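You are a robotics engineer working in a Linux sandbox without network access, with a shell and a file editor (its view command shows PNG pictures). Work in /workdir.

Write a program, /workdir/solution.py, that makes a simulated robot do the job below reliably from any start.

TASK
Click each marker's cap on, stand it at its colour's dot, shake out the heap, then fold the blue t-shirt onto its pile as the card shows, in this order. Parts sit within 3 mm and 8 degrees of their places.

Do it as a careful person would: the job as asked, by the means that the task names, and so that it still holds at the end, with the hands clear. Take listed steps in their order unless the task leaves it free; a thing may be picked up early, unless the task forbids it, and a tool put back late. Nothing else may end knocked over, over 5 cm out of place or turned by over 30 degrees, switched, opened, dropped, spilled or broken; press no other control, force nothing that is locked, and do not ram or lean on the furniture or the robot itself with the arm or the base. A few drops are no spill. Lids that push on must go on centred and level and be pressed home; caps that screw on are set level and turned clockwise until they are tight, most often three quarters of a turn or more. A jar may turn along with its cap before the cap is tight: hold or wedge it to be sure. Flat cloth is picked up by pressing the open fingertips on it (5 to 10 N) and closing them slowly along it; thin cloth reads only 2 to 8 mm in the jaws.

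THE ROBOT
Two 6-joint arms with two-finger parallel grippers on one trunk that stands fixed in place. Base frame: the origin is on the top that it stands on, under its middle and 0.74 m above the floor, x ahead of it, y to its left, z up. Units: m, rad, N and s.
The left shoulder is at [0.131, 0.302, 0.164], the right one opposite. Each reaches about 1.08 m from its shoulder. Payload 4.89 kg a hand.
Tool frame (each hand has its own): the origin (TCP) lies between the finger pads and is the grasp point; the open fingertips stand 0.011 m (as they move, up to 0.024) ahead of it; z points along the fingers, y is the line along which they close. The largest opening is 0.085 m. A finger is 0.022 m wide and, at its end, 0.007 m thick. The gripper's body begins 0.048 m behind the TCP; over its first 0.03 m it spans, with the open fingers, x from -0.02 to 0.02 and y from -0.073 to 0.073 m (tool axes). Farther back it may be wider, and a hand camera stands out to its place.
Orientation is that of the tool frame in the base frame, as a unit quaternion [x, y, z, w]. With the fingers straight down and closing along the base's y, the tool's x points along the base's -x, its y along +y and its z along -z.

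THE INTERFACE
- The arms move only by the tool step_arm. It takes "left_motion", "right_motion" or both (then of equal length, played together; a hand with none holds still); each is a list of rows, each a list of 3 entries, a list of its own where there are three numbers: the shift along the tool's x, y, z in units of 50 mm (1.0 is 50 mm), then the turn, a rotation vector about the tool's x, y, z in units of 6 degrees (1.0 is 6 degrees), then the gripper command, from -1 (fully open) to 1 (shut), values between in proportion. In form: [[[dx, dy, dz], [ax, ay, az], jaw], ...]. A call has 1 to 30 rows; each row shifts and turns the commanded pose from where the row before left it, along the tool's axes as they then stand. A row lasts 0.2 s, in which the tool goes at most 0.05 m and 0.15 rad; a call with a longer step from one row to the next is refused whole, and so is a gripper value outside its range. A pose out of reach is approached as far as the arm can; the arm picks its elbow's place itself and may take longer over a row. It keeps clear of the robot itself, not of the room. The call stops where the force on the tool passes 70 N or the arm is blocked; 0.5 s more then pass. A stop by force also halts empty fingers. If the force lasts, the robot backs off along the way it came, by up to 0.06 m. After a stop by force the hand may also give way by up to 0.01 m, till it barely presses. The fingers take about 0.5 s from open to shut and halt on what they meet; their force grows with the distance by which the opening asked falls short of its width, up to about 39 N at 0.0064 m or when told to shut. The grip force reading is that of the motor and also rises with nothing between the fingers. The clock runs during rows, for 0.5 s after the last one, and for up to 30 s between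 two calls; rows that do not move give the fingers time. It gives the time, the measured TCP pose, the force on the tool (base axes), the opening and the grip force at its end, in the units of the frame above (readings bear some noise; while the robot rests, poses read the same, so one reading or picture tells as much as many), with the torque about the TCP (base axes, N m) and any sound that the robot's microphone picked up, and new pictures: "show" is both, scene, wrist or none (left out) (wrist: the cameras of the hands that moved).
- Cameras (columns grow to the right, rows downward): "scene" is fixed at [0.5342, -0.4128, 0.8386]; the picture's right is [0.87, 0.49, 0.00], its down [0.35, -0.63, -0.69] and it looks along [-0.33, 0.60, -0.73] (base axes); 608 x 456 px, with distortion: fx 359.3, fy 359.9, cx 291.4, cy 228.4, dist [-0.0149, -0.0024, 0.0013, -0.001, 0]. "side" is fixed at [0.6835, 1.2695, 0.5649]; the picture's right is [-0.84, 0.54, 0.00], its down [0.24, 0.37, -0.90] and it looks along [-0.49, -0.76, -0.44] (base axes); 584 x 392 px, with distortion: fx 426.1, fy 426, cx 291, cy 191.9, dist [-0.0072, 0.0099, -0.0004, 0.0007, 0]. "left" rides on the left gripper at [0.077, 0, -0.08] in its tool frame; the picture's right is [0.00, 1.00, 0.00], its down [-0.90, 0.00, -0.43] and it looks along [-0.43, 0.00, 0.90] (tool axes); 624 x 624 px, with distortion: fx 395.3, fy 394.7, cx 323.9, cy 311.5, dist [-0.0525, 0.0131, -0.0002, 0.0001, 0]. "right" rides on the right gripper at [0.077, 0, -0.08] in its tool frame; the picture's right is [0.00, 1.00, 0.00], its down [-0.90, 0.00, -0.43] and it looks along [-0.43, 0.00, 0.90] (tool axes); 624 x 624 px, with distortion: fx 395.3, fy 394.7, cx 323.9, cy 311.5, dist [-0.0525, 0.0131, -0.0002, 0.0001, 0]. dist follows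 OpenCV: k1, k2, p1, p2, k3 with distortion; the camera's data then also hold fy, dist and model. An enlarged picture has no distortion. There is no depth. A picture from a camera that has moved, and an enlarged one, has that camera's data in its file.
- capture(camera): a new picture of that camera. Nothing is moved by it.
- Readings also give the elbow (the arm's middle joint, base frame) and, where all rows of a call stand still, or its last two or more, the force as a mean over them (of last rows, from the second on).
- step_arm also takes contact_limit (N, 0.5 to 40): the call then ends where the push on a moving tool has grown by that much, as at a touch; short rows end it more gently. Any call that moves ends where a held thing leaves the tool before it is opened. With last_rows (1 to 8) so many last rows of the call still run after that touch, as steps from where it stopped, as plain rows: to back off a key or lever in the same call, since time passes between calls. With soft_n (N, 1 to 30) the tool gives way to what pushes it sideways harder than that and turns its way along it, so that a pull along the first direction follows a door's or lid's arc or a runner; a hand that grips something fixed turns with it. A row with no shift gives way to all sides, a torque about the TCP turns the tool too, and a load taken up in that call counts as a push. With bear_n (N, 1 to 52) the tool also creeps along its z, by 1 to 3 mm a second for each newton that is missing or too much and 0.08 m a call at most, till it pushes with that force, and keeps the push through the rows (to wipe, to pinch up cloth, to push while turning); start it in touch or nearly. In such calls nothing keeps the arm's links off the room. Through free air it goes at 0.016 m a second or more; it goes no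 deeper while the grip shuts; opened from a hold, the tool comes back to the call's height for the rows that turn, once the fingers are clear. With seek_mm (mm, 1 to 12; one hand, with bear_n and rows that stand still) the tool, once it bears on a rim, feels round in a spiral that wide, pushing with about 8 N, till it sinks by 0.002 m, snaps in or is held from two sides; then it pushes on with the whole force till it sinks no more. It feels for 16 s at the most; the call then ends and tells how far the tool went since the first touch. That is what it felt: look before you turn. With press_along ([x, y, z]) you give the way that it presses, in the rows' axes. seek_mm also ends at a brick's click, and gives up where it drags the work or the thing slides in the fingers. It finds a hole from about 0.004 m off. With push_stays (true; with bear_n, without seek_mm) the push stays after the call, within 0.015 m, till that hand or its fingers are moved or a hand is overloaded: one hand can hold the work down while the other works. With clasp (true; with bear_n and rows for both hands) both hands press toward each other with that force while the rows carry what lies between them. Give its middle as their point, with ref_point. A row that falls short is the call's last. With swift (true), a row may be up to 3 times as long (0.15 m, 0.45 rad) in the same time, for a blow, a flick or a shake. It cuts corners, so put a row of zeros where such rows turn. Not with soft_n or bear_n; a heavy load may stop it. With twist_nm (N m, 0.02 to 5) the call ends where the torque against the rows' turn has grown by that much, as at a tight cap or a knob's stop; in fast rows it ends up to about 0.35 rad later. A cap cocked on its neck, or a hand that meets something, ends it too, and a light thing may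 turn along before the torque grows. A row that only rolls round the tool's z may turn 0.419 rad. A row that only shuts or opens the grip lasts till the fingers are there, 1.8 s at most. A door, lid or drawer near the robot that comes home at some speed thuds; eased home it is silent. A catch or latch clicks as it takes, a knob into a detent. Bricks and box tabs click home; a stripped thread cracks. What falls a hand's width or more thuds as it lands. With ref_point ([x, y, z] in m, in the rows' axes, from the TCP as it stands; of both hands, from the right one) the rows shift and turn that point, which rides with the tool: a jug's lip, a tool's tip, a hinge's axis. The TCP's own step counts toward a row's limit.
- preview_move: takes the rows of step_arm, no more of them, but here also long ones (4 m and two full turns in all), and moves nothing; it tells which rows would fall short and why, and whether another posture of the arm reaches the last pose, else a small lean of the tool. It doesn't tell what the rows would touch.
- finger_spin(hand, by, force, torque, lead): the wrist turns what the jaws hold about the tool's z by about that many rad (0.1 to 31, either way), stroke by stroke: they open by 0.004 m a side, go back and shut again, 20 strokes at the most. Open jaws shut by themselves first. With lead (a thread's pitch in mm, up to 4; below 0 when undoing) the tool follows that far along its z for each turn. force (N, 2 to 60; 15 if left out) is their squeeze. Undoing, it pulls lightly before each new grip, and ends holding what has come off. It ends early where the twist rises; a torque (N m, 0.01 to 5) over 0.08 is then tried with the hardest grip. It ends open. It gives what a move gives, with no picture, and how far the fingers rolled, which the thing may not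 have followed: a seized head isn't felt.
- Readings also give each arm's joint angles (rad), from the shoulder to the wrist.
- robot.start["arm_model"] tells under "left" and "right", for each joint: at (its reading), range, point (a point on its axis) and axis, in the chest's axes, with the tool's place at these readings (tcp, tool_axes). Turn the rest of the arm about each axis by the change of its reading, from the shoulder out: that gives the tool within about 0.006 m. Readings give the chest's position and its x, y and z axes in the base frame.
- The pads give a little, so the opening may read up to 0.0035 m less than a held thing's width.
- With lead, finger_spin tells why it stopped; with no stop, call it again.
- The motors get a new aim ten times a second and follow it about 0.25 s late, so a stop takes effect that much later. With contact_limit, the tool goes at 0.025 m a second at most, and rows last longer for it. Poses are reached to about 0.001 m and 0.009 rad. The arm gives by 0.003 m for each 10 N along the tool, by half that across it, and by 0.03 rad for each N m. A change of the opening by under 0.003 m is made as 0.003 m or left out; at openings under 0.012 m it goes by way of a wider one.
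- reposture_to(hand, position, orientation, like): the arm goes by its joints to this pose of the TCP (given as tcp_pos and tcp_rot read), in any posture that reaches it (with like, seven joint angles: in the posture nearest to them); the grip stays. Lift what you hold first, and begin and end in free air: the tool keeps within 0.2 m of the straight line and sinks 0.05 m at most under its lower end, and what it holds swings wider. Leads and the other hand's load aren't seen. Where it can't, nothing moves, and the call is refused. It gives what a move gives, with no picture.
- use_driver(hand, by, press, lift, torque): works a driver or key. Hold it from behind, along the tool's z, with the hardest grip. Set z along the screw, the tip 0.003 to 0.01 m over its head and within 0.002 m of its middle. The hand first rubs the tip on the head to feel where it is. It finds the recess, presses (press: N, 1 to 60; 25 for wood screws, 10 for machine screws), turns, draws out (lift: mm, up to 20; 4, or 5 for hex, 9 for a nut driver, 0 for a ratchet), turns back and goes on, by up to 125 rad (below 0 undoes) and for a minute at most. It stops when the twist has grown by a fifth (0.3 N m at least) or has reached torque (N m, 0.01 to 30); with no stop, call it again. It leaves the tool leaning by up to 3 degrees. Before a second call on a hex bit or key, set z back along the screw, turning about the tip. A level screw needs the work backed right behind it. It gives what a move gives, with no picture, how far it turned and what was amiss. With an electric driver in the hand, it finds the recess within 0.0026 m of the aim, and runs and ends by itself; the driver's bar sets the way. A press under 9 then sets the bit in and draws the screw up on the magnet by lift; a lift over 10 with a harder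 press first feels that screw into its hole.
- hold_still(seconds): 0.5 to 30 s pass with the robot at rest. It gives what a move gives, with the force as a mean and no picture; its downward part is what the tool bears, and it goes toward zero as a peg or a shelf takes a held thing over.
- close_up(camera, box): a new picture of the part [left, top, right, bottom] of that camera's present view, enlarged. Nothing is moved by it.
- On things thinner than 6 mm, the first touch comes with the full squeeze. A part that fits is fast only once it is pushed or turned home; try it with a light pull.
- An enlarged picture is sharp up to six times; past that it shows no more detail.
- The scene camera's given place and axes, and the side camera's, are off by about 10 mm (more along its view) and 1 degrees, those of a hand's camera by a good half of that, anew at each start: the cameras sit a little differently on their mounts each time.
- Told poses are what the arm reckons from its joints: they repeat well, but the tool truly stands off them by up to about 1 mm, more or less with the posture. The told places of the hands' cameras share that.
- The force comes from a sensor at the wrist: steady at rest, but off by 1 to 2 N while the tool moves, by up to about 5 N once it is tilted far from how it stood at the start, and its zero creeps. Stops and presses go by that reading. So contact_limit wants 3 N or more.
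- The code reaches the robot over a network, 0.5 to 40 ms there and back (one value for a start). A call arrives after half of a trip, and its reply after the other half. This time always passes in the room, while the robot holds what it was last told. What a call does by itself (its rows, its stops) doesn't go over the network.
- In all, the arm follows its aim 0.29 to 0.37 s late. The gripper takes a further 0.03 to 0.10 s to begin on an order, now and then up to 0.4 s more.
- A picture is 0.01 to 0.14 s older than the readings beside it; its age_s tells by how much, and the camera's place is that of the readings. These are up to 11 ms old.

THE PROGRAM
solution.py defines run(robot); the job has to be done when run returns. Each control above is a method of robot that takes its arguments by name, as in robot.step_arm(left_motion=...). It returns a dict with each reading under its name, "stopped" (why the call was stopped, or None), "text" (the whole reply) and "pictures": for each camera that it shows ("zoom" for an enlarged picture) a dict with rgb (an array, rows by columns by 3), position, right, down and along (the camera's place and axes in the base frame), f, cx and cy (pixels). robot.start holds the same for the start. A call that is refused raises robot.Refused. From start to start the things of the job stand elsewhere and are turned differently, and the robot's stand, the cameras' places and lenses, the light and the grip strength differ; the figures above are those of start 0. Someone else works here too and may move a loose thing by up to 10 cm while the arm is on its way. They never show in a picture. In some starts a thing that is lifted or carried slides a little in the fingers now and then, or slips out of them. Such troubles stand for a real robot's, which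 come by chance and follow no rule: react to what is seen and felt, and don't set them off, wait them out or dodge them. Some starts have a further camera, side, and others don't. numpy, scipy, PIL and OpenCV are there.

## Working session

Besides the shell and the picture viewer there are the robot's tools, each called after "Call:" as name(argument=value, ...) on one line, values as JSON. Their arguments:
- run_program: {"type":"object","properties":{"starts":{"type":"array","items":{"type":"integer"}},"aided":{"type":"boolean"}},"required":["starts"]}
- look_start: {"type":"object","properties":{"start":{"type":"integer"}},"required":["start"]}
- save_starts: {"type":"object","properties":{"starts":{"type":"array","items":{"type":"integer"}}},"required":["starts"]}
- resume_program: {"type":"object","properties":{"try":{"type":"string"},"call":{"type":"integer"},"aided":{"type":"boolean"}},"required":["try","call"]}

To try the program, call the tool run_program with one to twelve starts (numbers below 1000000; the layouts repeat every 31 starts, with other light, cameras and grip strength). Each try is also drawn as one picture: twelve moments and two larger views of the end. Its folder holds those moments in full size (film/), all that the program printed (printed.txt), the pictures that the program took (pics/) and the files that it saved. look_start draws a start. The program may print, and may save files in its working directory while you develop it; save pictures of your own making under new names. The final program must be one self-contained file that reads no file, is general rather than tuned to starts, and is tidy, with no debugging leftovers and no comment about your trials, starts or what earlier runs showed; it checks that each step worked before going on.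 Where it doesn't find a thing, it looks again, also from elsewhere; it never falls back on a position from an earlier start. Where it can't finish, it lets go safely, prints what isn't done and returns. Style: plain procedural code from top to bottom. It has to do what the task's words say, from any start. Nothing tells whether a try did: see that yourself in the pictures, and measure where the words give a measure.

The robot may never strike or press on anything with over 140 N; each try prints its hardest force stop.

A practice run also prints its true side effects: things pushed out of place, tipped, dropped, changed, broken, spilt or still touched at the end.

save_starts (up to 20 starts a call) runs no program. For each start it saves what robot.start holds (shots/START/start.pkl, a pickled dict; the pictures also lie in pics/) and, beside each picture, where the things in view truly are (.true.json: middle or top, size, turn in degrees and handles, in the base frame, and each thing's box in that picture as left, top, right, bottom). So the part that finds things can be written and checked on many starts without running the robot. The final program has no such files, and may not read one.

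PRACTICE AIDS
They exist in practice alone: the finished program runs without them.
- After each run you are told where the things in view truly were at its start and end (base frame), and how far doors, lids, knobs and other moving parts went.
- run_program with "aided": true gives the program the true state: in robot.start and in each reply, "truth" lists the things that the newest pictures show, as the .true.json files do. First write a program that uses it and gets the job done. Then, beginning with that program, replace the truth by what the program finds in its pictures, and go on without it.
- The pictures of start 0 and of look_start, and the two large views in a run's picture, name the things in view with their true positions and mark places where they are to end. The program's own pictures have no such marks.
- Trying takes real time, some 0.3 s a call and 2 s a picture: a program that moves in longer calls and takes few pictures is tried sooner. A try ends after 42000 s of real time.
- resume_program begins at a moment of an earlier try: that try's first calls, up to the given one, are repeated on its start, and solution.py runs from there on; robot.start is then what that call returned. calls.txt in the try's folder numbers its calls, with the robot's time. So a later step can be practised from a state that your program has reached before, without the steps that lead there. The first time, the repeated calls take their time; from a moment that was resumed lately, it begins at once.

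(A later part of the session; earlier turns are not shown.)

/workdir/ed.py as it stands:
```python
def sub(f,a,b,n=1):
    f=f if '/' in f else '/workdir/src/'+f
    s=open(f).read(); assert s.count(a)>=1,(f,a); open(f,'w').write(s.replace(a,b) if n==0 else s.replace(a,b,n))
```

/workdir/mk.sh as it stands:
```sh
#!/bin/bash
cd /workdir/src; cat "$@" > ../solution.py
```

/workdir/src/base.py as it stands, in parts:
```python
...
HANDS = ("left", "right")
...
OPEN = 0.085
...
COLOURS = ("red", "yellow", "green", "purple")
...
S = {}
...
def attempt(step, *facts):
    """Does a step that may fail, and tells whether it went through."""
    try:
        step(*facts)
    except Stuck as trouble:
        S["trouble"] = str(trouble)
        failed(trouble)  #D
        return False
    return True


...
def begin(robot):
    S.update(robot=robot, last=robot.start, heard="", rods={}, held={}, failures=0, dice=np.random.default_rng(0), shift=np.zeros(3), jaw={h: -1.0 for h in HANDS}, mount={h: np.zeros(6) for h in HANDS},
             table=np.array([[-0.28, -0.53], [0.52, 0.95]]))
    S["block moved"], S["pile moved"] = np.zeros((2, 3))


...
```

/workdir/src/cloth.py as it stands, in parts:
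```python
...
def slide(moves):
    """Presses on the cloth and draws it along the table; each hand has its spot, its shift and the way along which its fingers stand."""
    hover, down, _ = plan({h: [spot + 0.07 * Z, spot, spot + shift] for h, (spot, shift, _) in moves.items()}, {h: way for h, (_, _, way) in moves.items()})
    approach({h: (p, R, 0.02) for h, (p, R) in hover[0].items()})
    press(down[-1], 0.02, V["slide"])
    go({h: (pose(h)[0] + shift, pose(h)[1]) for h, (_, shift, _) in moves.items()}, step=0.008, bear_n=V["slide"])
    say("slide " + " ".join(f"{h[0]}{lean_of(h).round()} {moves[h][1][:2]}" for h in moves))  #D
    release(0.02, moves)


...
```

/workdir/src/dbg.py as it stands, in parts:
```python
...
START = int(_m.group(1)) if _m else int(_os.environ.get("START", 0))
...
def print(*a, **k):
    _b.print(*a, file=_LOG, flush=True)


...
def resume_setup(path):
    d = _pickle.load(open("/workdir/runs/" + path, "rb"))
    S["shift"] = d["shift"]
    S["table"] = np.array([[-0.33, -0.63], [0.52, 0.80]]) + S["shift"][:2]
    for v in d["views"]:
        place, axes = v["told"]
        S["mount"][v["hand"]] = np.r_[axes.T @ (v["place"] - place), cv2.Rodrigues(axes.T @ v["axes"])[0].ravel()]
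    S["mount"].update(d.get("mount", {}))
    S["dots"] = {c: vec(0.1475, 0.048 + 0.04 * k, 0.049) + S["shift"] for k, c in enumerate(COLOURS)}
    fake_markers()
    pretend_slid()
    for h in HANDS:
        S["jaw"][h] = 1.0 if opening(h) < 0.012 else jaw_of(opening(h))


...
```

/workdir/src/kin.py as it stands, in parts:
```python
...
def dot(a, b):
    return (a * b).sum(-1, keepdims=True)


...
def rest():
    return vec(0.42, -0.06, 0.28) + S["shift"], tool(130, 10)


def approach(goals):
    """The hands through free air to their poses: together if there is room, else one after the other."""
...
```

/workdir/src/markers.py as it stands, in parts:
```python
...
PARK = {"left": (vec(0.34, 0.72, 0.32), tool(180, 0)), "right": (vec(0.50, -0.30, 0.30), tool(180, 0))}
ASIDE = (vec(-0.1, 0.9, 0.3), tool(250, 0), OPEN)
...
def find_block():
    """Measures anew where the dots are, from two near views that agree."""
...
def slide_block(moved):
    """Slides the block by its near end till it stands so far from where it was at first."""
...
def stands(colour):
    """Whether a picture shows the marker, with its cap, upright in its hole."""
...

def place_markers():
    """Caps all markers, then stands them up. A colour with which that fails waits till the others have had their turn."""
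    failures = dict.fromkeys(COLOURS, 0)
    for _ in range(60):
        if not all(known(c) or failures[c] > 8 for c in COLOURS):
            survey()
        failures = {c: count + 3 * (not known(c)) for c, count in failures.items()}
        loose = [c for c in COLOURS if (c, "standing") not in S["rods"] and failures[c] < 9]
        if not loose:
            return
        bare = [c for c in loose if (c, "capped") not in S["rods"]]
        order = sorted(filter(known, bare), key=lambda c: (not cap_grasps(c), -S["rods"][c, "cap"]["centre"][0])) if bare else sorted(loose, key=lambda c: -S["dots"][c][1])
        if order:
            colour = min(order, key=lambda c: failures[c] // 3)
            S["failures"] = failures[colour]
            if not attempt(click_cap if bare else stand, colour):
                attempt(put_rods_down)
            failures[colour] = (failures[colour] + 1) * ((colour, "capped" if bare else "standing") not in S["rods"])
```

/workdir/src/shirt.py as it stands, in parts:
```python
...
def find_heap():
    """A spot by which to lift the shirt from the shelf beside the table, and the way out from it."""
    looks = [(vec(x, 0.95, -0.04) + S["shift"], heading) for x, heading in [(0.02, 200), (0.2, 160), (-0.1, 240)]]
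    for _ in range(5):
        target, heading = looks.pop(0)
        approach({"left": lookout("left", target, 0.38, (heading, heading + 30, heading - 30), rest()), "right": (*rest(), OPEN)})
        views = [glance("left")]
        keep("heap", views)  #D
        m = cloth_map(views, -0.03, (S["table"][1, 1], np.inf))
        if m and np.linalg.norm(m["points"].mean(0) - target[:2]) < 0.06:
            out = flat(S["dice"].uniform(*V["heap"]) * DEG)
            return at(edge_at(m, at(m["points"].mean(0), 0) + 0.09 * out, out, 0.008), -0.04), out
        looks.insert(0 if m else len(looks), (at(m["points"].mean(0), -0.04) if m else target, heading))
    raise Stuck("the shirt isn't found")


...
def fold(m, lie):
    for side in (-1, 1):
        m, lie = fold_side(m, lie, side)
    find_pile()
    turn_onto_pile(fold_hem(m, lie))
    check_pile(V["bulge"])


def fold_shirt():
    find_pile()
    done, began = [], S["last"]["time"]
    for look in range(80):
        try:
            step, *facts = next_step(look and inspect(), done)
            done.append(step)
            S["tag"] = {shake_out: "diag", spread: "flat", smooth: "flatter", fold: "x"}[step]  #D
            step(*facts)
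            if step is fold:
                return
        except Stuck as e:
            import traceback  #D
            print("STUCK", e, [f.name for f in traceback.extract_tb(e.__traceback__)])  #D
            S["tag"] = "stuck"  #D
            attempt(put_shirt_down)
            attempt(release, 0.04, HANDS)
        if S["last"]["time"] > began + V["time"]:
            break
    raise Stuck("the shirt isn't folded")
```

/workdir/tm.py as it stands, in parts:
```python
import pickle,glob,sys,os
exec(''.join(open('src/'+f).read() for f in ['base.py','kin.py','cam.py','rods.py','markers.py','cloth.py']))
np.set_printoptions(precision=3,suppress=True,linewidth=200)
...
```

```bash
cd /workdir && cat > src/main.py <<'EOF'


def put_block_back():
    """Slides the marker block to where it stood at first, and looks whether the markers still stand in it."""
    approach({"left": ASIDE, "right": (*rest(), OPEN)})
    find_block()
    slide_block(np.zeros(3))
    for colour in COLOURS:
        if (colour, "standing") in S["rods"] and not stands(colour):
            del S["rods"][colour, "standing"]


def let_go():
    attempt(put_shirt_down)
    attempt(release, 0.04, HANDS)
    attempt(approach, {"left": ASIDE, "right": (*PARK["right"], OPEN)})


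def run(robot):
    begin(robot)
    prepare()  #D
    folded = False
    if attempt(set_up_cameras) or attempt(set_up_cameras):
        attempt(place_markers)
        folded = not loose_markers() and attempt(fold_shirt)
        attempt(put_block_back)
        if folded and loose_markers():
            attempt(place_markers)
            attempt(put_block_back)
    for colour in loose_markers():
        print(f"Not done: the {colour} marker doesn't stand capped at its dot.")
    if not folded:
        print("Not done: the blue t-shirt isn't folded onto its pile.")
    let_go()
    print("RESULT", loose_markers(), folded, S["last"]["time"])  #D
EOF
python - <<'EOF'
import os; os.chdir('/workdir')
from ed import sub
m='markers.py'
sub(m,'''def place_markers():''','''def loose_markers():
    return [colour for colour in COLOURS if (colour, "standing") not in S["rods"]]


def place_markers():''')
sub(m,'''[c for c in COLOURS if (c, "standing") not in S["rods"] and failures[c] < 9]''','''[c for c in loose_markers() if failures[c] < 9]''')
sub('base.py','''    except Stuck as trouble:
        S["trouble"] = str(trouble)
''','''    except Stuck as trouble:
        print(f"Setback: {trouble}.")
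''')
open('src/dbg.py','a').write('''

V = {}


def prepare():
    S["dice"] = np.random.default_rng(START)
''')
sub('cloth.py','V["slide"]','7',0)
sub('shirt.py','uniform(*V["heap"])','uniform(188, 197)')
sub('shirt.py','V["bulge"]','0.03')
sub('shirt.py','V["time"]','500')
EOF
cat > final.py <<'EOF'
import re,sys,subprocess
out=''
for f in 'base kin cam rods markers cloth see shirt main'.split():
    out+=''.join(l for l in open(f'/workdir/src/{f}.py') if not l.rstrip().endswith('#D'))
out=re.sub(r'\n{4,}','\n\n\n',out)
open('/workdir/solution.py','w').write(out)
compile(out,'solution.py','exec')
import ast,builtins
tree=ast.parse(out)
defs={n.id for n in ast.walk(tree) if isinstance(n,ast.Name) and isinstance(n.ctx,ast.Store)}|{n.name for n in ast.walk(tree) if isinstance(n,(ast.FunctionDef,ast.ClassDef,ast.ExceptHandler))}|{n.arg for n in ast.walk(tree) if isinstance(n,ast.arg)}|{(a.asname or a.name) for n in ast.walk(tree) if isinstance(n,(ast.Import,ast.ImportFrom)) for a in n.names}
uses={n.id for n in ast.walk(tree) if isinstance(n,ast.Name) and isinstance(n.ctx,ast.Load)}
print('undefined',uses-defs-set(dir(builtins)),'unused',defs-uses-{None,'_','run'},len(out.splitlines()),'lines')
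EOF
python final.py; echo './mk.sh base.py kin.py cam.py dbg.py rods.py markers.py cloth.py see.py shirt.py ${1:-main.py}' > dev.sh; chmod +x dev.sh
```

```text
undefined set() unused {'e', 'others'} 1706 lines
```

```bash
cd /workdir && sed -i 's/began + 500/began + 280/' src/shirt.py && ./dev.sh
```

```text
(no output)
```

Call:
run_program(starts=[0,4,3,25,29,13,10,12,17,22,27,30], aided=true)

```text
start 0: the program ran to its end; ended at 715 s after 334 calls; force stops 0; side effects: none; picture: runs/073_start0/film.png
truly, at the start (base frame, m): red marker middle [0.34, -0.121, 0.017], turned 105.0 degrees; yellow marker middle [0.45, -0.121, 0.017], turned 105.0 degrees; green marker middle [0.285, -0.121, 0.017], turned 105.0 degrees; purple marker middle [0.395, -0.121, 0.017], turned 105.0 degrees; red marker cap middle [0.172, -0.002, 0.019], turned 171.0 degrees; yellow marker cap middle [0.1, -0.115, 0.019], turned -92.0 degrees; green marker cap middle [0.25, -0.17, 0.019], turned -82.0 degrees; purple marker cap middle [0.097, -0.161, 0.019], turned 22.0 degrees; blue t-shirt middle [0.051, 0.949, -0.005], its own corners (two of the hem, then the upper outer ends) [[0.031, 0.87, -0.038], [0.028, 0.948, -0.039], [0.151, 0.946, -0.039], [-0.032, 0.903, -0.037]], the middle of its top edge [0.12, 1.029, -0.038], 17% lying open; folded blue t-shirt middle [0.35, 0.081, 0.04], turned 91.0 degrees; folded blue t-shirt middle [0.342, 0.076, 0.019], turned 89.0 degrees; class board middle [0.285, -0.002, 0.011], turned 90.0 degrees
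truly, at the end (base frame, m): red marker middle [0.118, 0.047, 0.083], turned -30.0 degrees; yellow marker middle [0.118, 0.089, 0.083], turned -30.0 degrees; green marker middle [0.118, 0.128, 0.083], turned -30.0 degrees; purple marker middle [0.117, 0.168, 0.083], turned 0.0 degrees; red marker cap middle [0.118, 0.047, 0.138], turned 80.0 degrees; yellow marker cap middle [0.118, 0.089, 0.138], turned 75.0 degrees; green marker cap middle [0.118, 0.128, 0.138], turned 60.0 degrees; purple marker cap middle [0.117, 0.168, 0.138], turned 76.0 degrees; blue t-shirt middle [0.207, 0.57, 0.005], its own corners (two of the hem, then the upper outer ends) [[-0.08, 0.705, 0.003], [0.245, 0.674, 0.018], [0.356, 0.307, 0.01], [0.259, 0.815, 0.006]], the middle of its top edge [0.392, 0.562, 0.002], 65% lying open

start 4: the program ran to its end; ended at 1089 s after 516 calls; force stops 0; side effects: none; picture: runs/073_start4/film.png
truly, at the start (base frame, m): red marker middle [0.34, -0.021, 0.017], turned 105.0 degrees; yellow marker middle [0.45, -0.021, 0.017], turned 105.0 degrees; green marker middle [0.285, -0.021, 0.017], turned 105.0 degrees; purple marker middle [0.395, -0.021, 0.017], turned 105.0 degrees; red marker cap middle [0.179, -0.015, 0.019], turned -179.0 degrees; yellow marker cap middle [0.12, 0.053, 0.019], turned 173.0 degrees; green marker cap middle [0.21, -0.052, 0.03], turned -90.0 degrees; purple marker cap middle [0.109, -0.055, 0.019], turned 76.0 degrees; blue t-shirt middle [-0.03, 1.029, -0.005], its own corners (two of the hem, then the upper outer ends) [[-0.036, 0.948, -0.038], [-0.053, 1.025, -0.039], [0.069, 1.044, -0.039], [-0.104, 0.97, -0.037]], the middle of its top edge [0.024, 1.12, -0.038], 17% lying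 open; folded blue t-shirt middle [0.35, 0.181, 0.04], turned 91.0 degrees; folded blue t-shirt middle [0.342, 0.176, 0.019], turned 89.0 degrees; class board middle [0.285, 0.098, 0.011], turned 90.0 degrees; marker block middle [0.127, 0.208, 0.029], turned 90.0 degrees
truly, at the end (base frame, m): red marker middle [0.118, 0.15, 0.083], turned -29.0 degrees; yellow marker middle [0.118, 0.189, 0.083], turned -30.0 degrees; green marker middle [0.119, 0.231, 0.083], turned -29.0 degrees; purple marker middle [0.121, 0.269, 0.083], turned -1.0 degrees; red marker cap middle [0.118, 0.15, 0.138], turned 62.0 degrees; yellow marker cap middle [0.118, 0.189, 0.138], turned -132.0 degrees; green marker cap middle [0.119, 0.231, 0.138], turned -165.0 degrees; purple marker cap middle [0.121, 0.269, 0.138], turned 75.0 degrees; blue t-shirt middle [0.36, 0.19, 0.063], its own corners (two of the hem, then the upper outer ends) [[0.255, 0.118, 0.062], [0.269, 0.227, 0.063], [0.385, 0.176, 0.066], [0.338, 0.229, 0.057]], the middle of its top edge [0.249, 0.213, 0.058], 27% lying open

start 3: the program ran to its end; ended at 930 s after 444 calls; force stops 0; side effects: none; picture: runs/073_start3/film.png
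truly, at the start (base frame, m): red marker middle [0.39, -0.071, 0.017], turned 105.0 degrees; yellow marker middle [0.5, -0.071, 0.017], turned 105.0 degrees; green marker middle [0.335, -0.071, 0.017], turned 105.0 degrees; purple marker middle [0.445, -0.071, 0.017], turned 105.0 degrees; red marker cap middle [0.29, -0.063, 0.019], turned -131.0 degrees; yellow marker cap middle [0.179, 0.037, 0.019], turned 109.0 degrees; green marker cap middle [0.26, -0.102, 0.03], turned -90.0 degrees; purple marker cap middle [0.242, -0.14, 0.019], turned -8.0 degrees; blue t-shirt middle [0.071, 1.006, -0.005], its own corners (two of the hem, then the upper outer ends) [[0.058, 0.926, -0.038], [0.048, 1.004, -0.039], [0.171, 1.011, -0.039], [-0.008, 0.954, -0.037]], the middle of its top edge [0.133, 1.092, -0.038], 17% lying open; folded blue t-shirt middle [0.4, 0.131, 0.04], turned 91.0 degrees; folded blue t-shirt middle [0.392, 0.126, 0.019], turned 89.0 degrees; class board middle [0.335, 0.048, 0.011], turned 90.0 degrees; marker block middle [0.177, 0.158, 0.029], turned 90.0 degrees
truly, at the end (base frame, m): red marker middle [0.17, 0.098, 0.083], turned -38.0 degrees; yellow marker middle [0.17, 0.139, 0.083], turned -31.0 degrees; green marker middle [0.169, 0.178, 0.083], turned -30.0 degrees; purple marker middle [0.169, 0.217, 0.083], turned 1.0 degrees; red marker cap middle [0.17, 0.098, 0.138], turned 51.0 degrees; yellow marker cap middle [0.17, 0.139, 0.138], turned 45.0 degrees; green marker cap middle [0.169, 0.178, 0.138], turned -37.0 degrees; purple marker cap middle [0.169, 0.217, 0.138], turned -50.0 degrees; blue t-shirt middle [0.426, 0.126, 0.065], its own corners (two of the hem, then the upper outer ends) [[0.331, 0.085, 0.064], [0.327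, 0.196, 0.067], [0.44, 0.107, 0.06], [0.42, 0.183, 0.064]], the middle of its top edge [0.314, 0.12, 0.065], 28% lying open

start 25: the program ran to its end; ended at 882 s after 403 calls; force stops 0; side effects: none; picture: runs/073_start25/film.png
truly, at the start (base frame, m): red marker middle [0.34, -0.221, 0.017], turned 104.0 degrees; yellow marker middle [0.45, -0.221, 0.017], turned 104.0 degrees; green marker middle [0.285, -0.221, 0.017], turned 104.0 degrees; purple marker middle [0.395, -0.221, 0.017], turned 104.0 degrees; red marker cap middle [0.175, -0.143, 0.019], turned -168.0 degrees; yellow marker cap middle [0.111, -0.16, 0.019], turned 159.0 degrees; green marker cap middle [0.244, -0.24, 0.019], turned -137.0 degrees; purple marker cap middle [0.155, -0.34, 0.009], turned -123.0 degrees; blue t-shirt middle [0.058, 0.838, -0.005], its own corners (two of the hem, then the upper outer ends) [[0.047, 0.758, -0.038], [0.035, 0.835, -0.039], [0.157, 0.846, -0.039], [-0.02, 0.783, -0.037]], the middle of its top edge [0.117, 0.925, -0.038], 18% lying open; folded blue t-shirt middle [0.35, -0.019, 0.04], turned 91.0 degrees; folded blue t-shirt middle [0.342, -0.024, 0.019], turned 89.0 degrees; class board middle [0.285, -0.102, 0.011], turned 90.0 degrees; marker block middle [0.127, 0.008, 0.029], turned 90.0 degrees
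truly, at the end (base frame, m): red marker middle [0.118, -0.051, 0.083], turned -32.0 degrees; yellow marker middle [0.119, -0.01, 0.083], turned -36.0 degrees; green marker middle [0.118, 0.03, 0.083], turned -64.0 degrees; purple marker middle [0.118, 0.07, 0.083], turned -8.0 degrees; red marker cap middle [0.118, -0.051, 0.138], turned -105.0 degrees; yellow marker cap middle [0.119, -0.01, 0.138], turned 69.0 degrees; green marker cap middle [0.118, 0.03, 0.138], turned -154.0 degrees; purple marker cap middle [0.118, 0.07, 0.138], turned -69.0 degrees; blue t-shirt middle [0.302, 0.532, 0.0], its own corners (two of the hem, then the upper outer ends) [[0.545, 0.606, -0.062], [0.335, 0.716, -0.126], [0.035, 0.601, 0.019], [0.391, 0.269, 0.008]], the middle of its top edge [0.26, 0.463, 0.002], 73% lying open; rag middle [0.099, 1.064, -0.015], its own corners [[0.035, 1.041, -0.032], [0.099, 0.982, -0.021], [0.046, 1.025, 0.019], [0.112, 1.176, -0.039]], 21% lying open; folded blue t-shirt middle [0.35, -0.019, 0.04], turned 91.0 degrees; class board middle [0.285, -0.102, 0.011], turned 90.0 degrees; folded blue t-shirt middle [0.342, -0.024, 0.019], turned 89.0 degrees

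start 29: the program ran to its end; ended at 839 s after 406 calls; force stops 0; side effects: none; picture: runs/073_start29/film.png
truly, at the start (base frame, m): red marker middle [0.34, -0.171, 0.017], turned 105.0 degrees; yellow marker middle [0.45, -0.171, 0.017], turned 105.0 degrees; green marker middle [0.285, -0.171, 0.017], turned 105.0 degrees; purple marker middle [0.395, -0.171, 0.017], turned 105.0 degrees; red marker cap middle [0.21, -0.132, 0.03], turned -90.0 degrees; yellow marker cap middle [0.147, -0.161, 0.019], turned -10.0 degrees; green marker cap middle [0.245, -0.192, 0.019], turned -134.0 degrees; purple marker cap middle [0.167, -0.244, 0.019], turned 10.0 degrees; blue t-shirt middle [0.07, 0.912, -0.005], its own corners (two of the hem, then the upper outer ends) [[0.069, 0.832, -0.038], [0.048, 0.907, -0.039], [0.168, 0.933, -0.039], [0.0, 0.849, -0.037]], the middle of its top edge [0.119, 1.007, -0.038], 17% lying open; folded blue t-shirt middle [0.35, 0.031, 0.04], turned 91.0 degrees; folded blue t-shirt middle [0.342, 0.026, 0.019], turned 89.0 degrees; class board middle [0.285, -0.052, 0.011], turned 90.0 degrees; marker block middle [0.127, 0.058, 0.029], turned 90.0 degrees
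truly, at the end (base frame, m): red marker middle [0.118, -0.001, 0.083], turned -28.0 degrees; yellow marker middle [0.118, 0.038, 0.083], turned -30.0 degrees; green marker middle [0.118, 0.078, 0.083], turned -19.0 degrees; purple marker middle [0.118, 0.119, 0.083], turned 1.0 degrees; red marker cap middle [0.118, -0.001, 0.138], turned -63.0 degrees; yellow marker cap middle [0.118, 0.038, 0.138], turned 45.0 degrees; green marker cap middle [0.118, 0.078, 0.138], turned 72.0 degrees; purple marker cap middle [0.118, 0.119, 0.138], turned -75.0 degrees; blue t-shirt middle [0.391, 0.047, 0.069], its own corners (two of the hem, then the upper outer ends) [[0.233, -0.03, 0.068], [0.272, 0.091, 0.063], [0.417, 0.036, 0.099], [0.391, 0.007, 0.064]], the middle of its top edge [0.345, 0.105, 0.08], 27% lying open; rag middle [0.099, 1.114, -0.015], its own corners [[0.035, 1.091, -0.032], [0.098, 1.032, -0.021], [0.045, 1.075, 0.019], [0.112, 1.226, -0.039]], 21% lying open; class board middle [0.285, -0.052, 0.011], turned 90.0 degrees; folded blue t-shirt middle [0.35, 0.031, 0.04], turned 91.0 degrees

start 13: the program ran to its end; ended at 819 s after 382 calls; force stops 0; side effects: none; picture: runs/073_start13/film.png
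truly, at the start (base frame, m): red marker middle [0.34, -0.221, 0.017], turned 104.0 degrees; yellow marker middle [0.45, -0.221, 0.017], turned 104.0 degrees; green marker middle [0.285, -0.221, 0.017], turned 104.0 degrees; purple marker middle [0.395, -0.221, 0.017], turned 104.0 degrees; red marker cap middle [0.249, -0.187, 0.019], turned -38.0 degrees; yellow marker cap middle [0.175, -0.146, 0.019], turned 115.0 degrees; green marker cap middle [0.239, -0.285, 0.019], turned -7.0 degrees; purple marker cap middle [0.166, -0.249, 0.019], turned -95.0 degrees; blue t-shirt middle [0.022, 0.857, -0.005], its own corners (two of the hem, then the upper outer ends) [[0.016, 0.776, -0.038], [-0.001, 0.853, -0.039], [0.121, 0.872, -0.039], [-0.052, 0.798, -0.037]], the middle of its top edge [0.076, 0.948, -0.038], 17% lying open; folded blue t-shirt middle [0.35, -0.019, 0.04], turned 91.0 degrees; folded blue t-shirt middle [0.342, -0.024, 0.019], turned 89.0 degrees; class board middle [0.285, -0.102, 0.011], turned 90.0 degrees
truly, at the end (base frame, m): red marker middle [0.119, -0.052, 0.083], turned -31.0 degrees; yellow marker middle [0.119, -0.011, 0.083], turned -26.0 degrees; green marker middle [0.119, 0.028, 0.083], turned -36.0 degrees; purple marker middle [0.118, 0.068, 0.083], turned 3.0 degrees; red marker cap middle [0.119, -0.052, 0.138], turned -35.0 degrees; yellow marker cap middle [0.119, -0.011, 0.138], turned -137.0 degrees; green marker cap middle [0.119, 0.028, 0.138], turned 44.0 degrees; purple marker cap middle [0.118, 0.068, 0.138], turned -70.0 degrees; blue t-shirt middle [0.362, -0.018, 0.064], its own corners (two of the hem, then the upper outer ends) [[0.247, -0.059, 0.058], [0.251, 0.036, 0.06], [0.363, -0.054, 0.075],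 [0.309, -0.053, 0.056]], the middle of its top edge [0.253, -0.026, 0.057], 27% lying open; rag middle [0.099, 1.064, -0.015], its own corners [[0.035, 1.041, -0.032], [0.098, 0.982, -0.021], [0.045, 1.025, 0.019], [0.112, 1.176, -0.039]], 21% lying open; folded blue t-shirt middle [0.35, -0.019, 0.04], turned 91.0 degrees; class board middle [0.285, -0.102, 0.011], turned 90.0 degrees; folded blue t-shirt middle [0.342, -0.024, 0.019], turned 89.0 degrees

start 10: the program ran to its end; ended at 861 s after 406 calls; force stops 0; side effects: none; picture: runs/073_start10/film.png
truly, at the start (base frame, m): red marker middle [0.34, -0.021, 0.017], turned 105.0 degrees; yellow marker middle [0.45, -0.021, 0.017], turned 105.0 degrees; green marker middle [0.285, -0.021, 0.017], turned 105.0 degrees; purple marker middle [0.395, -0.021, 0.017], turned 105.0 degrees; red marker cap middle [0.18, -0.014, 0.019], turned -38.0 degrees; yellow marker cap middle [0.118, 0.01, 0.019], turned 107.0 degrees; green marker cap middle [0.236, -0.082, 0.019], turned 177.0 degrees; purple marker cap middle [0.155, -0.065, 0.019], turned -113.0 degrees; blue t-shirt middle [-0.029, 1.059, -0.005], its own corners (two of the hem, then the upper outer ends) [[-0.031, 0.978, -0.038], [-0.052, 1.053, -0.039], [0.069, 1.077, -0.039], [-0.101, 0.996, -0.037]], the middle of its top edge [0.021, 1.152, -0.038], 17% lying open; folded blue t-shirt middle [0.35, 0.181, 0.04], turned 91.0 degrees; folded blue t-shirt middle [0.342, 0.176, 0.019], turned 89.0 degrees; class board middle [0.285, 0.098, 0.011], turned 90.0 degrees; marker block middle [0.127, 0.208, 0.029], turned 90.0 degrees
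truly, at the end (base frame, m): red marker middle [0.12, 0.151, 0.083], turned -28.0 degrees; yellow marker middle [0.12, 0.19, 0.083], turned -28.0 degrees; green marker middle [0.119, 0.23, 0.083], turned -24.0 degrees; purple marker middle [0.12, 0.27, 0.083], turned 1.0 degrees; red marker cap middle [0.12, 0.151, 0.138], turned -102.0 degrees; yellow marker cap middle [0.12, 0.19, 0.138], turned -105.0 degrees; green marker cap middle [0.119, 0.23, 0.138], turned -104.0 degrees; purple marker cap middle [0.12, 0.27, 0.138], turned -75.0 degrees; blue t-shirt middle [0.287, 0.619, 0.003], its own corners (two of the hem, then the upper outer ends) [[0.511, 0.409, 0.012], [0.184, 0.338, 0.007], [0.002, 0.684, 0.01], [0.522, 0.789, 0.001]], the middle of its top edge [0.239, 0.827, 0.002], 98% lying open

start 12: the program ran to its end; ended at 842 s after 384 calls; force stops 0; side effects: none; picture: runs/073_start12/film.png
truly, at the start (base frame, m): red marker middle [0.39, -0.071, 0.017], turned 105.0 degrees; yellow marker middle [0.5, -0.071, 0.017], turned 105.0 degrees; green marker middle [0.335, -0.071, 0.017], turned 105.0 degrees; purple marker middle [0.445, -0.071, 0.017], turned 105.0 degrees; red marker cap middle [0.266, -0.06, 0.018], turned 140.0 degrees; yellow marker cap middle [0.174, -0.004, 0.019], turned 165.0 degrees; green marker cap middle [0.227, -0.075, 0.018], turned 155.0 degrees; purple marker cap middle [0.145, -0.116, 0.018], turned 120.0 degrees; blue t-shirt middle [0.047, 0.991, -0.005], its own corners (two of the hem, then the upper outer ends) [[0.034, 0.911, -0.038], [0.024, 0.989, -0.039], [0.147, 0.997, -0.039], [-0.032, 0.938, -0.037]], the middle of its top edge [0.109, 1.077, -0.038], 17% lying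 open; folded blue t-shirt middle [0.4, 0.131, 0.04], turned 91.0 degrees; folded blue t-shirt middle [0.392, 0.126, 0.019], turned 89.0 degrees; class board middle [0.335, 0.048, 0.011], turned 90.0 degrees; marker block middle [0.177, 0.158, 0.029], turned 90.0 degrees
truly, at the end (base frame, m): red marker middle [0.167, 0.099, 0.083], turned -32.0 degrees; yellow marker middle [0.168, 0.137, 0.083], turned -27.0 degrees; green marker middle [0.169, 0.178, 0.083], turned -58.0 degrees; purple marker middle [0.168, 0.219, 0.083], turned -3.0 degrees; red marker cap middle [0.167, 0.099, 0.138], turned 45.0 degrees; yellow marker cap middle [0.168, 0.137, 0.138], turned -104.0 degrees; green marker cap middle [0.169, 0.178, 0.138], turned -133.0 degrees; purple marker cap middle [0.168, 0.219, 0.138], turned -75.0 degrees; blue t-shirt middle [0.41, 0.131, 0.063], its own corners (two of the hem, then the upper outer ends) [[0.306, 0.078, 0.057], [0.33, 0.225, 0.067], [0.402, 0.108, 0.059], [0.408, 0.189, 0.056]], the middle of its top edge [0.29, 0.125, 0.056], 30% lying open

start 17: the program ran to its end; ended at 811 s after 364 calls; force stops 0; side effects: none; picture: runs/073_start17/film.png
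truly, at the start (base frame, m): red marker middle [0.34, -0.121, 0.017], turned 105.0 degrees; yellow marker middle [0.45, -0.121, 0.017], turned 105.0 degrees; green marker middle [0.285, -0.121, 0.017], turned 105.0 degrees; purple marker middle [0.395, -0.121, 0.017], turned 105.0 degrees; red marker cap middle [0.236, -0.107, 0.019], turned -94.0 degrees; yellow marker cap middle [0.155, -0.046, 0.019], turned 10.0 degrees; green marker cap middle [0.183, -0.189, 0.019], turned 156.0 degrees; purple marker cap middle [0.146, -0.174, 0.019], turned -108.0 degrees; blue t-shirt middle [0.042, 0.949, -0.005], its own corners (two of the hem, then the upper outer ends) [[0.023, 0.87, -0.038], [0.019, 0.948, -0.039], [0.142, 0.947, -0.039], [-0.041, 0.902, -0.037]], the middle of its top edge [0.11, 1.03, -0.038], 17% lying open; folded blue t-shirt middle [0.35, 0.081, 0.04], turned 91.0 degrees; folded blue t-shirt middle [0.342, 0.076, 0.019], turned 89.0 degrees; class board middle [0.285, -0.002, 0.011], turned 90.0 degrees
truly, at the end (base frame, m): red marker middle [0.118, 0.048, 0.083], turned -30.0 degrees; yellow marker middle [0.119, 0.088, 0.083], turned -27.0 degrees; green marker middle [0.118, 0.128, 0.083], turned -28.0 degrees; purple marker middle [0.118, 0.167, 0.083], turned 0.0 degrees; red marker cap middle [0.118, 0.048, 0.138], turned 59.0 degrees; yellow marker cap middle [0.119, 0.088, 0.138], turned 74.0 degrees; green marker cap middle [0.118, 0.128, 0.138], turned 45.0 degrees; purple marker cap middle [0.118, 0.167, 0.138], turned 106.0 degrees; blue t-shirt middle [0.232, 0.571, 0.005], its own corners (two of the hem, then the upper outer ends) [[0.354, 0.303, 0.002], [0.487, 0.567, 0.006], [0.259, 0.823, -0.007], [0.214, 0.624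, 0.001]], the middle of its top edge [0.018, 0.667, 0.011], 75% lying open

start 22: the program ran to its end; ended at 837 s after 464 calls; force stops 0; side effects: class tee on the floor; picture: runs/073_start22/film.png
truly, at the start (base frame, m): red marker middle [0.34, -0.021, 0.017], turned 105.0 degrees; yellow marker middle [0.45, -0.021, 0.017], turned 105.0 degrees; green marker middle [0.285, -0.021, 0.017], turned 105.0 degrees; purple marker middle [0.395, -0.021, 0.017], turned 105.0 degrees; red marker cap middle [0.25, 0.001, 0.019], turned 178.0 degrees; yellow marker cap middle [0.176, 0.099, 0.019], turned 95.0 degrees; green marker cap middle [0.21, -0.052, 0.03], turned -90.0 degrees; purple marker cap middle [0.112, -0.061, 0.019], turned 93.0 degrees; blue t-shirt middle [0.002, 1.05, -0.005], its own corners (two of the hem, then the upper outer ends) [[-0.014, 0.971, -0.038], [-0.021, 1.049, -0.039], [0.103, 1.051, -0.039], [-0.079, 1.001, -0.037]], the middle of its top edge [0.068, 1.134, -0.038], 17% lying open; folded blue t-shirt middle [0.35, 0.181, 0.04], turned 91.0 degrees; folded blue t-shirt middle [0.342, 0.176, 0.019], turned 89.0 degrees; class board middle [0.285, 0.098, 0.011], turned 90.0 degrees
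truly, at the end (base frame, m): red marker middle [0.12, 0.147, 0.083], turned -29.0 degrees; yellow marker middle [0.119, 0.187, 0.083], turned -30.0 degrees; green marker middle [0.119, 0.227, 0.083], turned -29.0 degrees; purple marker middle [0.118, 0.266, 0.083], turned 1.0 degrees; red marker cap middle [0.12, 0.147, 0.138], turned 61.0 degrees; yellow marker cap middle [0.119, 0.187, 0.138], turned -139.0 degrees; green marker cap middle [0.119, 0.227, 0.138], turned 15.0 degrees; purple marker cap middle [0.118, 0.266, 0.138], turned -106.0 degrees; blue t-shirt middle [0.58, 0.365, -0.717], its own corners (two of the hem, then the upper outer ends) [[0.574, 0.524, -0.712], [0.665, 0.422, -0.72], [0.422, 0.37, -0.73], [0.472, 0.442, -0.726]], the middle of its top edge [0.569, 0.286, -0.738], 24% lying open

start 27: the program ran to its end; ended at 921 s after 440 calls; force stops 0; side effects: none; picture: runs/073_start27/film.png
truly, at the start (base frame, m): red marker middle [0.34, -0.021, 0.017], turned 105.0 degrees; yellow marker middle [0.45, -0.021, 0.017], turned 105.0 degrees; green marker middle [0.285, -0.021, 0.017], turned 105.0 degrees; purple marker middle [0.395, -0.021, 0.017], turned 105.0 degrees; red marker cap middle [0.161, 0.058, 0.019], turned -4.0 degrees; yellow marker cap middle [0.104, 0.095, 0.019], turned 78.0 degrees; green marker cap middle [0.197, -0.048, 0.019], turned 110.0 degrees; purple marker cap middle [0.112, -0.056, 0.019], turned -162.0 degrees; blue t-shirt middle [0.07, 1.042, -0.005], its own corners (two of the hem, then the upper outer ends) [[0.071, 0.961, -0.038], [0.048, 1.036, -0.039], [0.168, 1.064, -0.039], [0.001, 0.978, -0.037]], the middle of its top edge [0.118, 1.137, -0.038], 17%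 lying open; folded blue t-shirt middle [0.35, 0.181, 0.04], turned 91.0 degrees; folded blue t-shirt middle [0.342, 0.176, 0.019], turned 89.0 degrees; class board middle [0.285, 0.098, 0.011], turned 90.0 degrees
truly, at the end (base frame, m): red marker middle [0.117, 0.149, 0.083], turned -31.0 degrees; yellow marker middle [0.118, 0.189, 0.083], turned -30.0 degrees; green marker middle [0.119, 0.229, 0.083], turned -29.0 degrees; purple marker middle [0.118, 0.269, 0.083], turned 1.0 degrees; red marker cap middle [0.117, 0.149, 0.138], turned 44.0 degrees; yellow marker cap middle [0.118, 0.189, 0.138], turned -137.0 degrees; green marker cap middle [0.119, 0.229, 0.138], turned -28.0 degrees; purple marker cap middle [0.118, 0.269, 0.138], turned 105.0 degrees; blue t-shirt middle [0.323, 0.205, 0.059], its own corners (two of the hem, then the upper outer ends) [[0.226, 0.13, 0.059], [0.226, 0.227, 0.057], [0.328, 0.18, 0.065], [0.323, 0.234, 0.06]], the middle of its top edge [0.216, 0.193, 0.036], 27% lying open

start 30: the program ran to its end; ended at 860 s after 409 calls; force stops 0; side effects: none; picture: runs/073_start30/film.png
truly, at the start (base frame, m): red marker middle [0.34, -0.121, 0.017], turned 105.0 degrees; yellow marker middle [0.45, -0.121, 0.017], turned 105.0 degrees; green marker middle [0.285, -0.121, 0.017], turned 105.0 degrees; purple marker middle [0.395, -0.121, 0.017], turned 105.0 degrees; red marker cap middle [0.246, -0.086, 0.019], turned 171.0 degrees; yellow marker cap middle [0.13, -0.084, 0.019], turned -106.0 degrees; green marker cap middle [0.228, -0.181, 0.019], turned 95.0 degrees; purple marker cap middle [0.19, -0.188, 0.019], turned -13.0 degrees; blue t-shirt middle [0.057, 0.948, -0.005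], its own corners (two of the hem, then the upper outer ends) [[0.049, 0.868, -0.038], [0.034, 0.945, -0.039], [0.157, 0.96, -0.039], [-0.018, 0.891, -0.037]], the middle of its top edge [0.113, 1.038, -0.038], 17% lying open; folded blue t-shirt middle [0.35, 0.081, 0.04], turned 91.0 degrees; folded blue t-shirt middle [0.342, 0.076, 0.019], turned 89.0 degrees; class board middle [0.285, -0.002, 0.011], turned 90.0 degrees; marker block middle [0.127, 0.108, 0.029], turned 90.0 degrees
truly, at the end (base frame, m): red marker middle [0.119, 0.048, 0.083], turned -30.0 degrees; yellow marker middle [0.118, 0.088, 0.083], turned -31.0 degrees; green marker middle [0.118, 0.129, 0.083], turned -30.0 degrees; purple marker middle [0.119, 0.167, 0.083], turned 3.0 degrees; red marker cap middle [0.119, 0.048, 0.138], turned 60.0 degrees; yellow marker cap middle [0.118, 0.088, 0.138], turned 76.0 degrees; green marker cap middle [0.118, 0.129, 0.138], turned -103.0 degrees; purple marker cap middle [0.119, 0.167, 0.138], turned -105.0 degrees; blue t-shirt middle [0.366, 0.073, 0.063], its own corners (two of the hem, then the upper outer ends) [[0.256, 0.009, 0.062], [0.246, 0.135, 0.066], [0.386, 0.049, 0.059], [0.349, 0.13, 0.06]], the middle of its top edge [0.246, 0.064, 0.059], 28% lying open
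```

```bash
cd /workdir; ls runs | tail -14; cat lg2.py; cat all.py
```

```text
072_start5
072_start8
073_start0
073_start10
073_start12
073_start13
073_start17
073_start22
073_start25
073_start27
073_start29
073_start3
073_start30
073_start4
import glob,re,sys
for r in sys.argv[1:]:
  for d in sorted(glob.glob(f'runs/{r}*')):
    out=[]
    for l in open(d+'/log.txt').read().splitlines():
        if l.startswith('   truth'): continue
        if m:=re.match(r'open \[.*?([\d.]+)\s*\] .*\] ([\d.]+) print ([\d.]+) \| 1 (-?\d+) ([\d.]+) \| -1 (-?\d+) ([\d.]+)',l): out.append(f"\n  <{m[2]}{'u' if float(m[3])>4 else 'd'} {m[4]}:{m[5]} {m[6]}:{m[7]}>")
        elif m:=re.match(r'\[pinch (.*) cost (\d+)\] t=([\d.]+).*w([\d.]+) \|.*w([\d.]+)',l): out.append('P'+','.join(f"{h}{int(float(t))}={float(m[4 if h=='l' else 5])*1e4:.0f}" for h,t in re.findall(r'([lr])\[\s*\S+\s+(\S+?)\]',m[1]))+f"@{float(m[3]):.0f}")
        elif m:=re.match(r'\[slide (.*)\] t=',l): out.append('S'+','.join(f"{(float(a)**2+float(b)**2)**.5*1e3:.0f}" for a,b in re.findall(r'\] \[\s*(\S+)\s+(\S+?)\s*\]',m[1])))
        elif m:=re.match(r'length ([\d.]+) span ([\d.]+)',l): out.append(f"L{float(m[1]):.2f}/{float(m[2]):.2f}")
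        elif m:=re.match(r'check (-?1) .*\] (.*)',l): out.append(f"chk[{m[2]}]")
        elif m:=re.match(r'neck off (\[.*?\])',l): out.append("neck"+m[1])
        elif m:=re.match(r'heights (\S+) (\S+) .*?\((\d+)\).*?\((\d+)\)\) low (\S+) collar (\S+)',l): out.append("H"+"/".join(f"{float(m[k])*1e3:.0f}" for k in (1,2,5,6))+f"({m[3]},{m[4]})")
        elif re.match('STUCK|CRASH|failed|on pile|Trace',l): out.append('!'+re.sub(r"'|fold_shirt', |; the commanded pose is now the measured one|a move was stopped: ","",l)[:150]+'!')
    print('==',d[5:],' '.join(out))
"""all.py run...: per run one row: top views of the kept stages, the pile view and the oblique view"""
from tsee import *
import os
n=310; rows=[]; only=os.environ.get('ONLY','')
for r in sys.argv[1:]:
  for dr in sorted(glob.glob(f'runs/{r}*')):
    ims=[]
    for f in sorted(glob.glob(dr+'/v*.pkl')):
        tag=os.path.basename(f)[4:-4]
        if (only and not any(o in tag for o in only.split(','))) or (not only and tag in ('dragged','hang','heap','tail')): continue
        d=pickle.load(open(f,'rb')); setup(d); t=d['truth'] or {}; pile='pile' in tag; size=''
        if pile: c,half,z=np.array([0.35,0.081])+d['shift'][:2],0.17,0.07
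        else:
            m=cloth_map(d['views'][::-1],0.005)
            if m is None: continue
            c=(m['points'].min(0)+m['points'].max(0))/2; half=max(np.ptp(m['points'],axis=0).max()/2+0.02,0.16); z=0.005
            rr=cv2.minAreaRect((m['points']*1000).astype(np.float32)); size=f" {min(rr[1]):.0f}x{max(rr[1]):.0f}"
        g=np.dstack([*np.meshgrid(c[0]+np.linspace(-half,half,n),c[1]+np.linspace(-half,half,n),indexing='ij'),np.full((n,n),z)])
        im=np.zeros((n,n,3),np.uint8)
        for v in d['views'][::-1 if pile else 1]:
            ok=warp(v,g,255-255*v['hidden']*(not pile))==255; im[ok]=warp(v,g)[ok]
        im=np.ascontiguousarray(im[:,:,::-1]); px=lambda p: tuple(int(x) for x in (((np.array(p[:2])-c)/half/2+0.5)*n)[::-1])
        if pile: cv2.rectangle(im,px(c-[0.122,0.1075]),px(c+[0.122,0.1075]),(0,255,255),1)
        for p in t.get('own_corners',[])[:2]+[t.get('neck',c)]: cv2.circle(im,px(p),2,(0,0,255),-1)
        for k,s in enumerate([f[5:-4].replace('start',''),f"top {t.get('top_z')} open {t.get('lies_open')}{size}"]): cv2.putText(im,s,(3,12+13*k),0,0.4,(0,255,255),1)
        ims.append(im)
    if os.path.exists(dr+'/oblique.png') and (not only or 'pile' in only): ims.append(cv2.resize(cv2.imread(dr+'/oblique.png')[60:420,140:500],(n,n),interpolation=cv2.INTER_AREA))
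    rows.append(ims)
W=int(os.environ.get('W',0)) or min(max(len(r) for r in rows),6)
blank=np.zeros((n,n,3),np.uint8)
flat_=sum(rows,[]) if os.environ.get('W') else sum([r+[blank]*(-len(r)%W) for r in rows],[])
flat_+=[blank]*(-len(flat_)%W)
cv2.imwrite('tmp/a.png',np.vstack([np.hstack(flat_[i:i+W]) for i in range(0,len(flat_),W)]))
```

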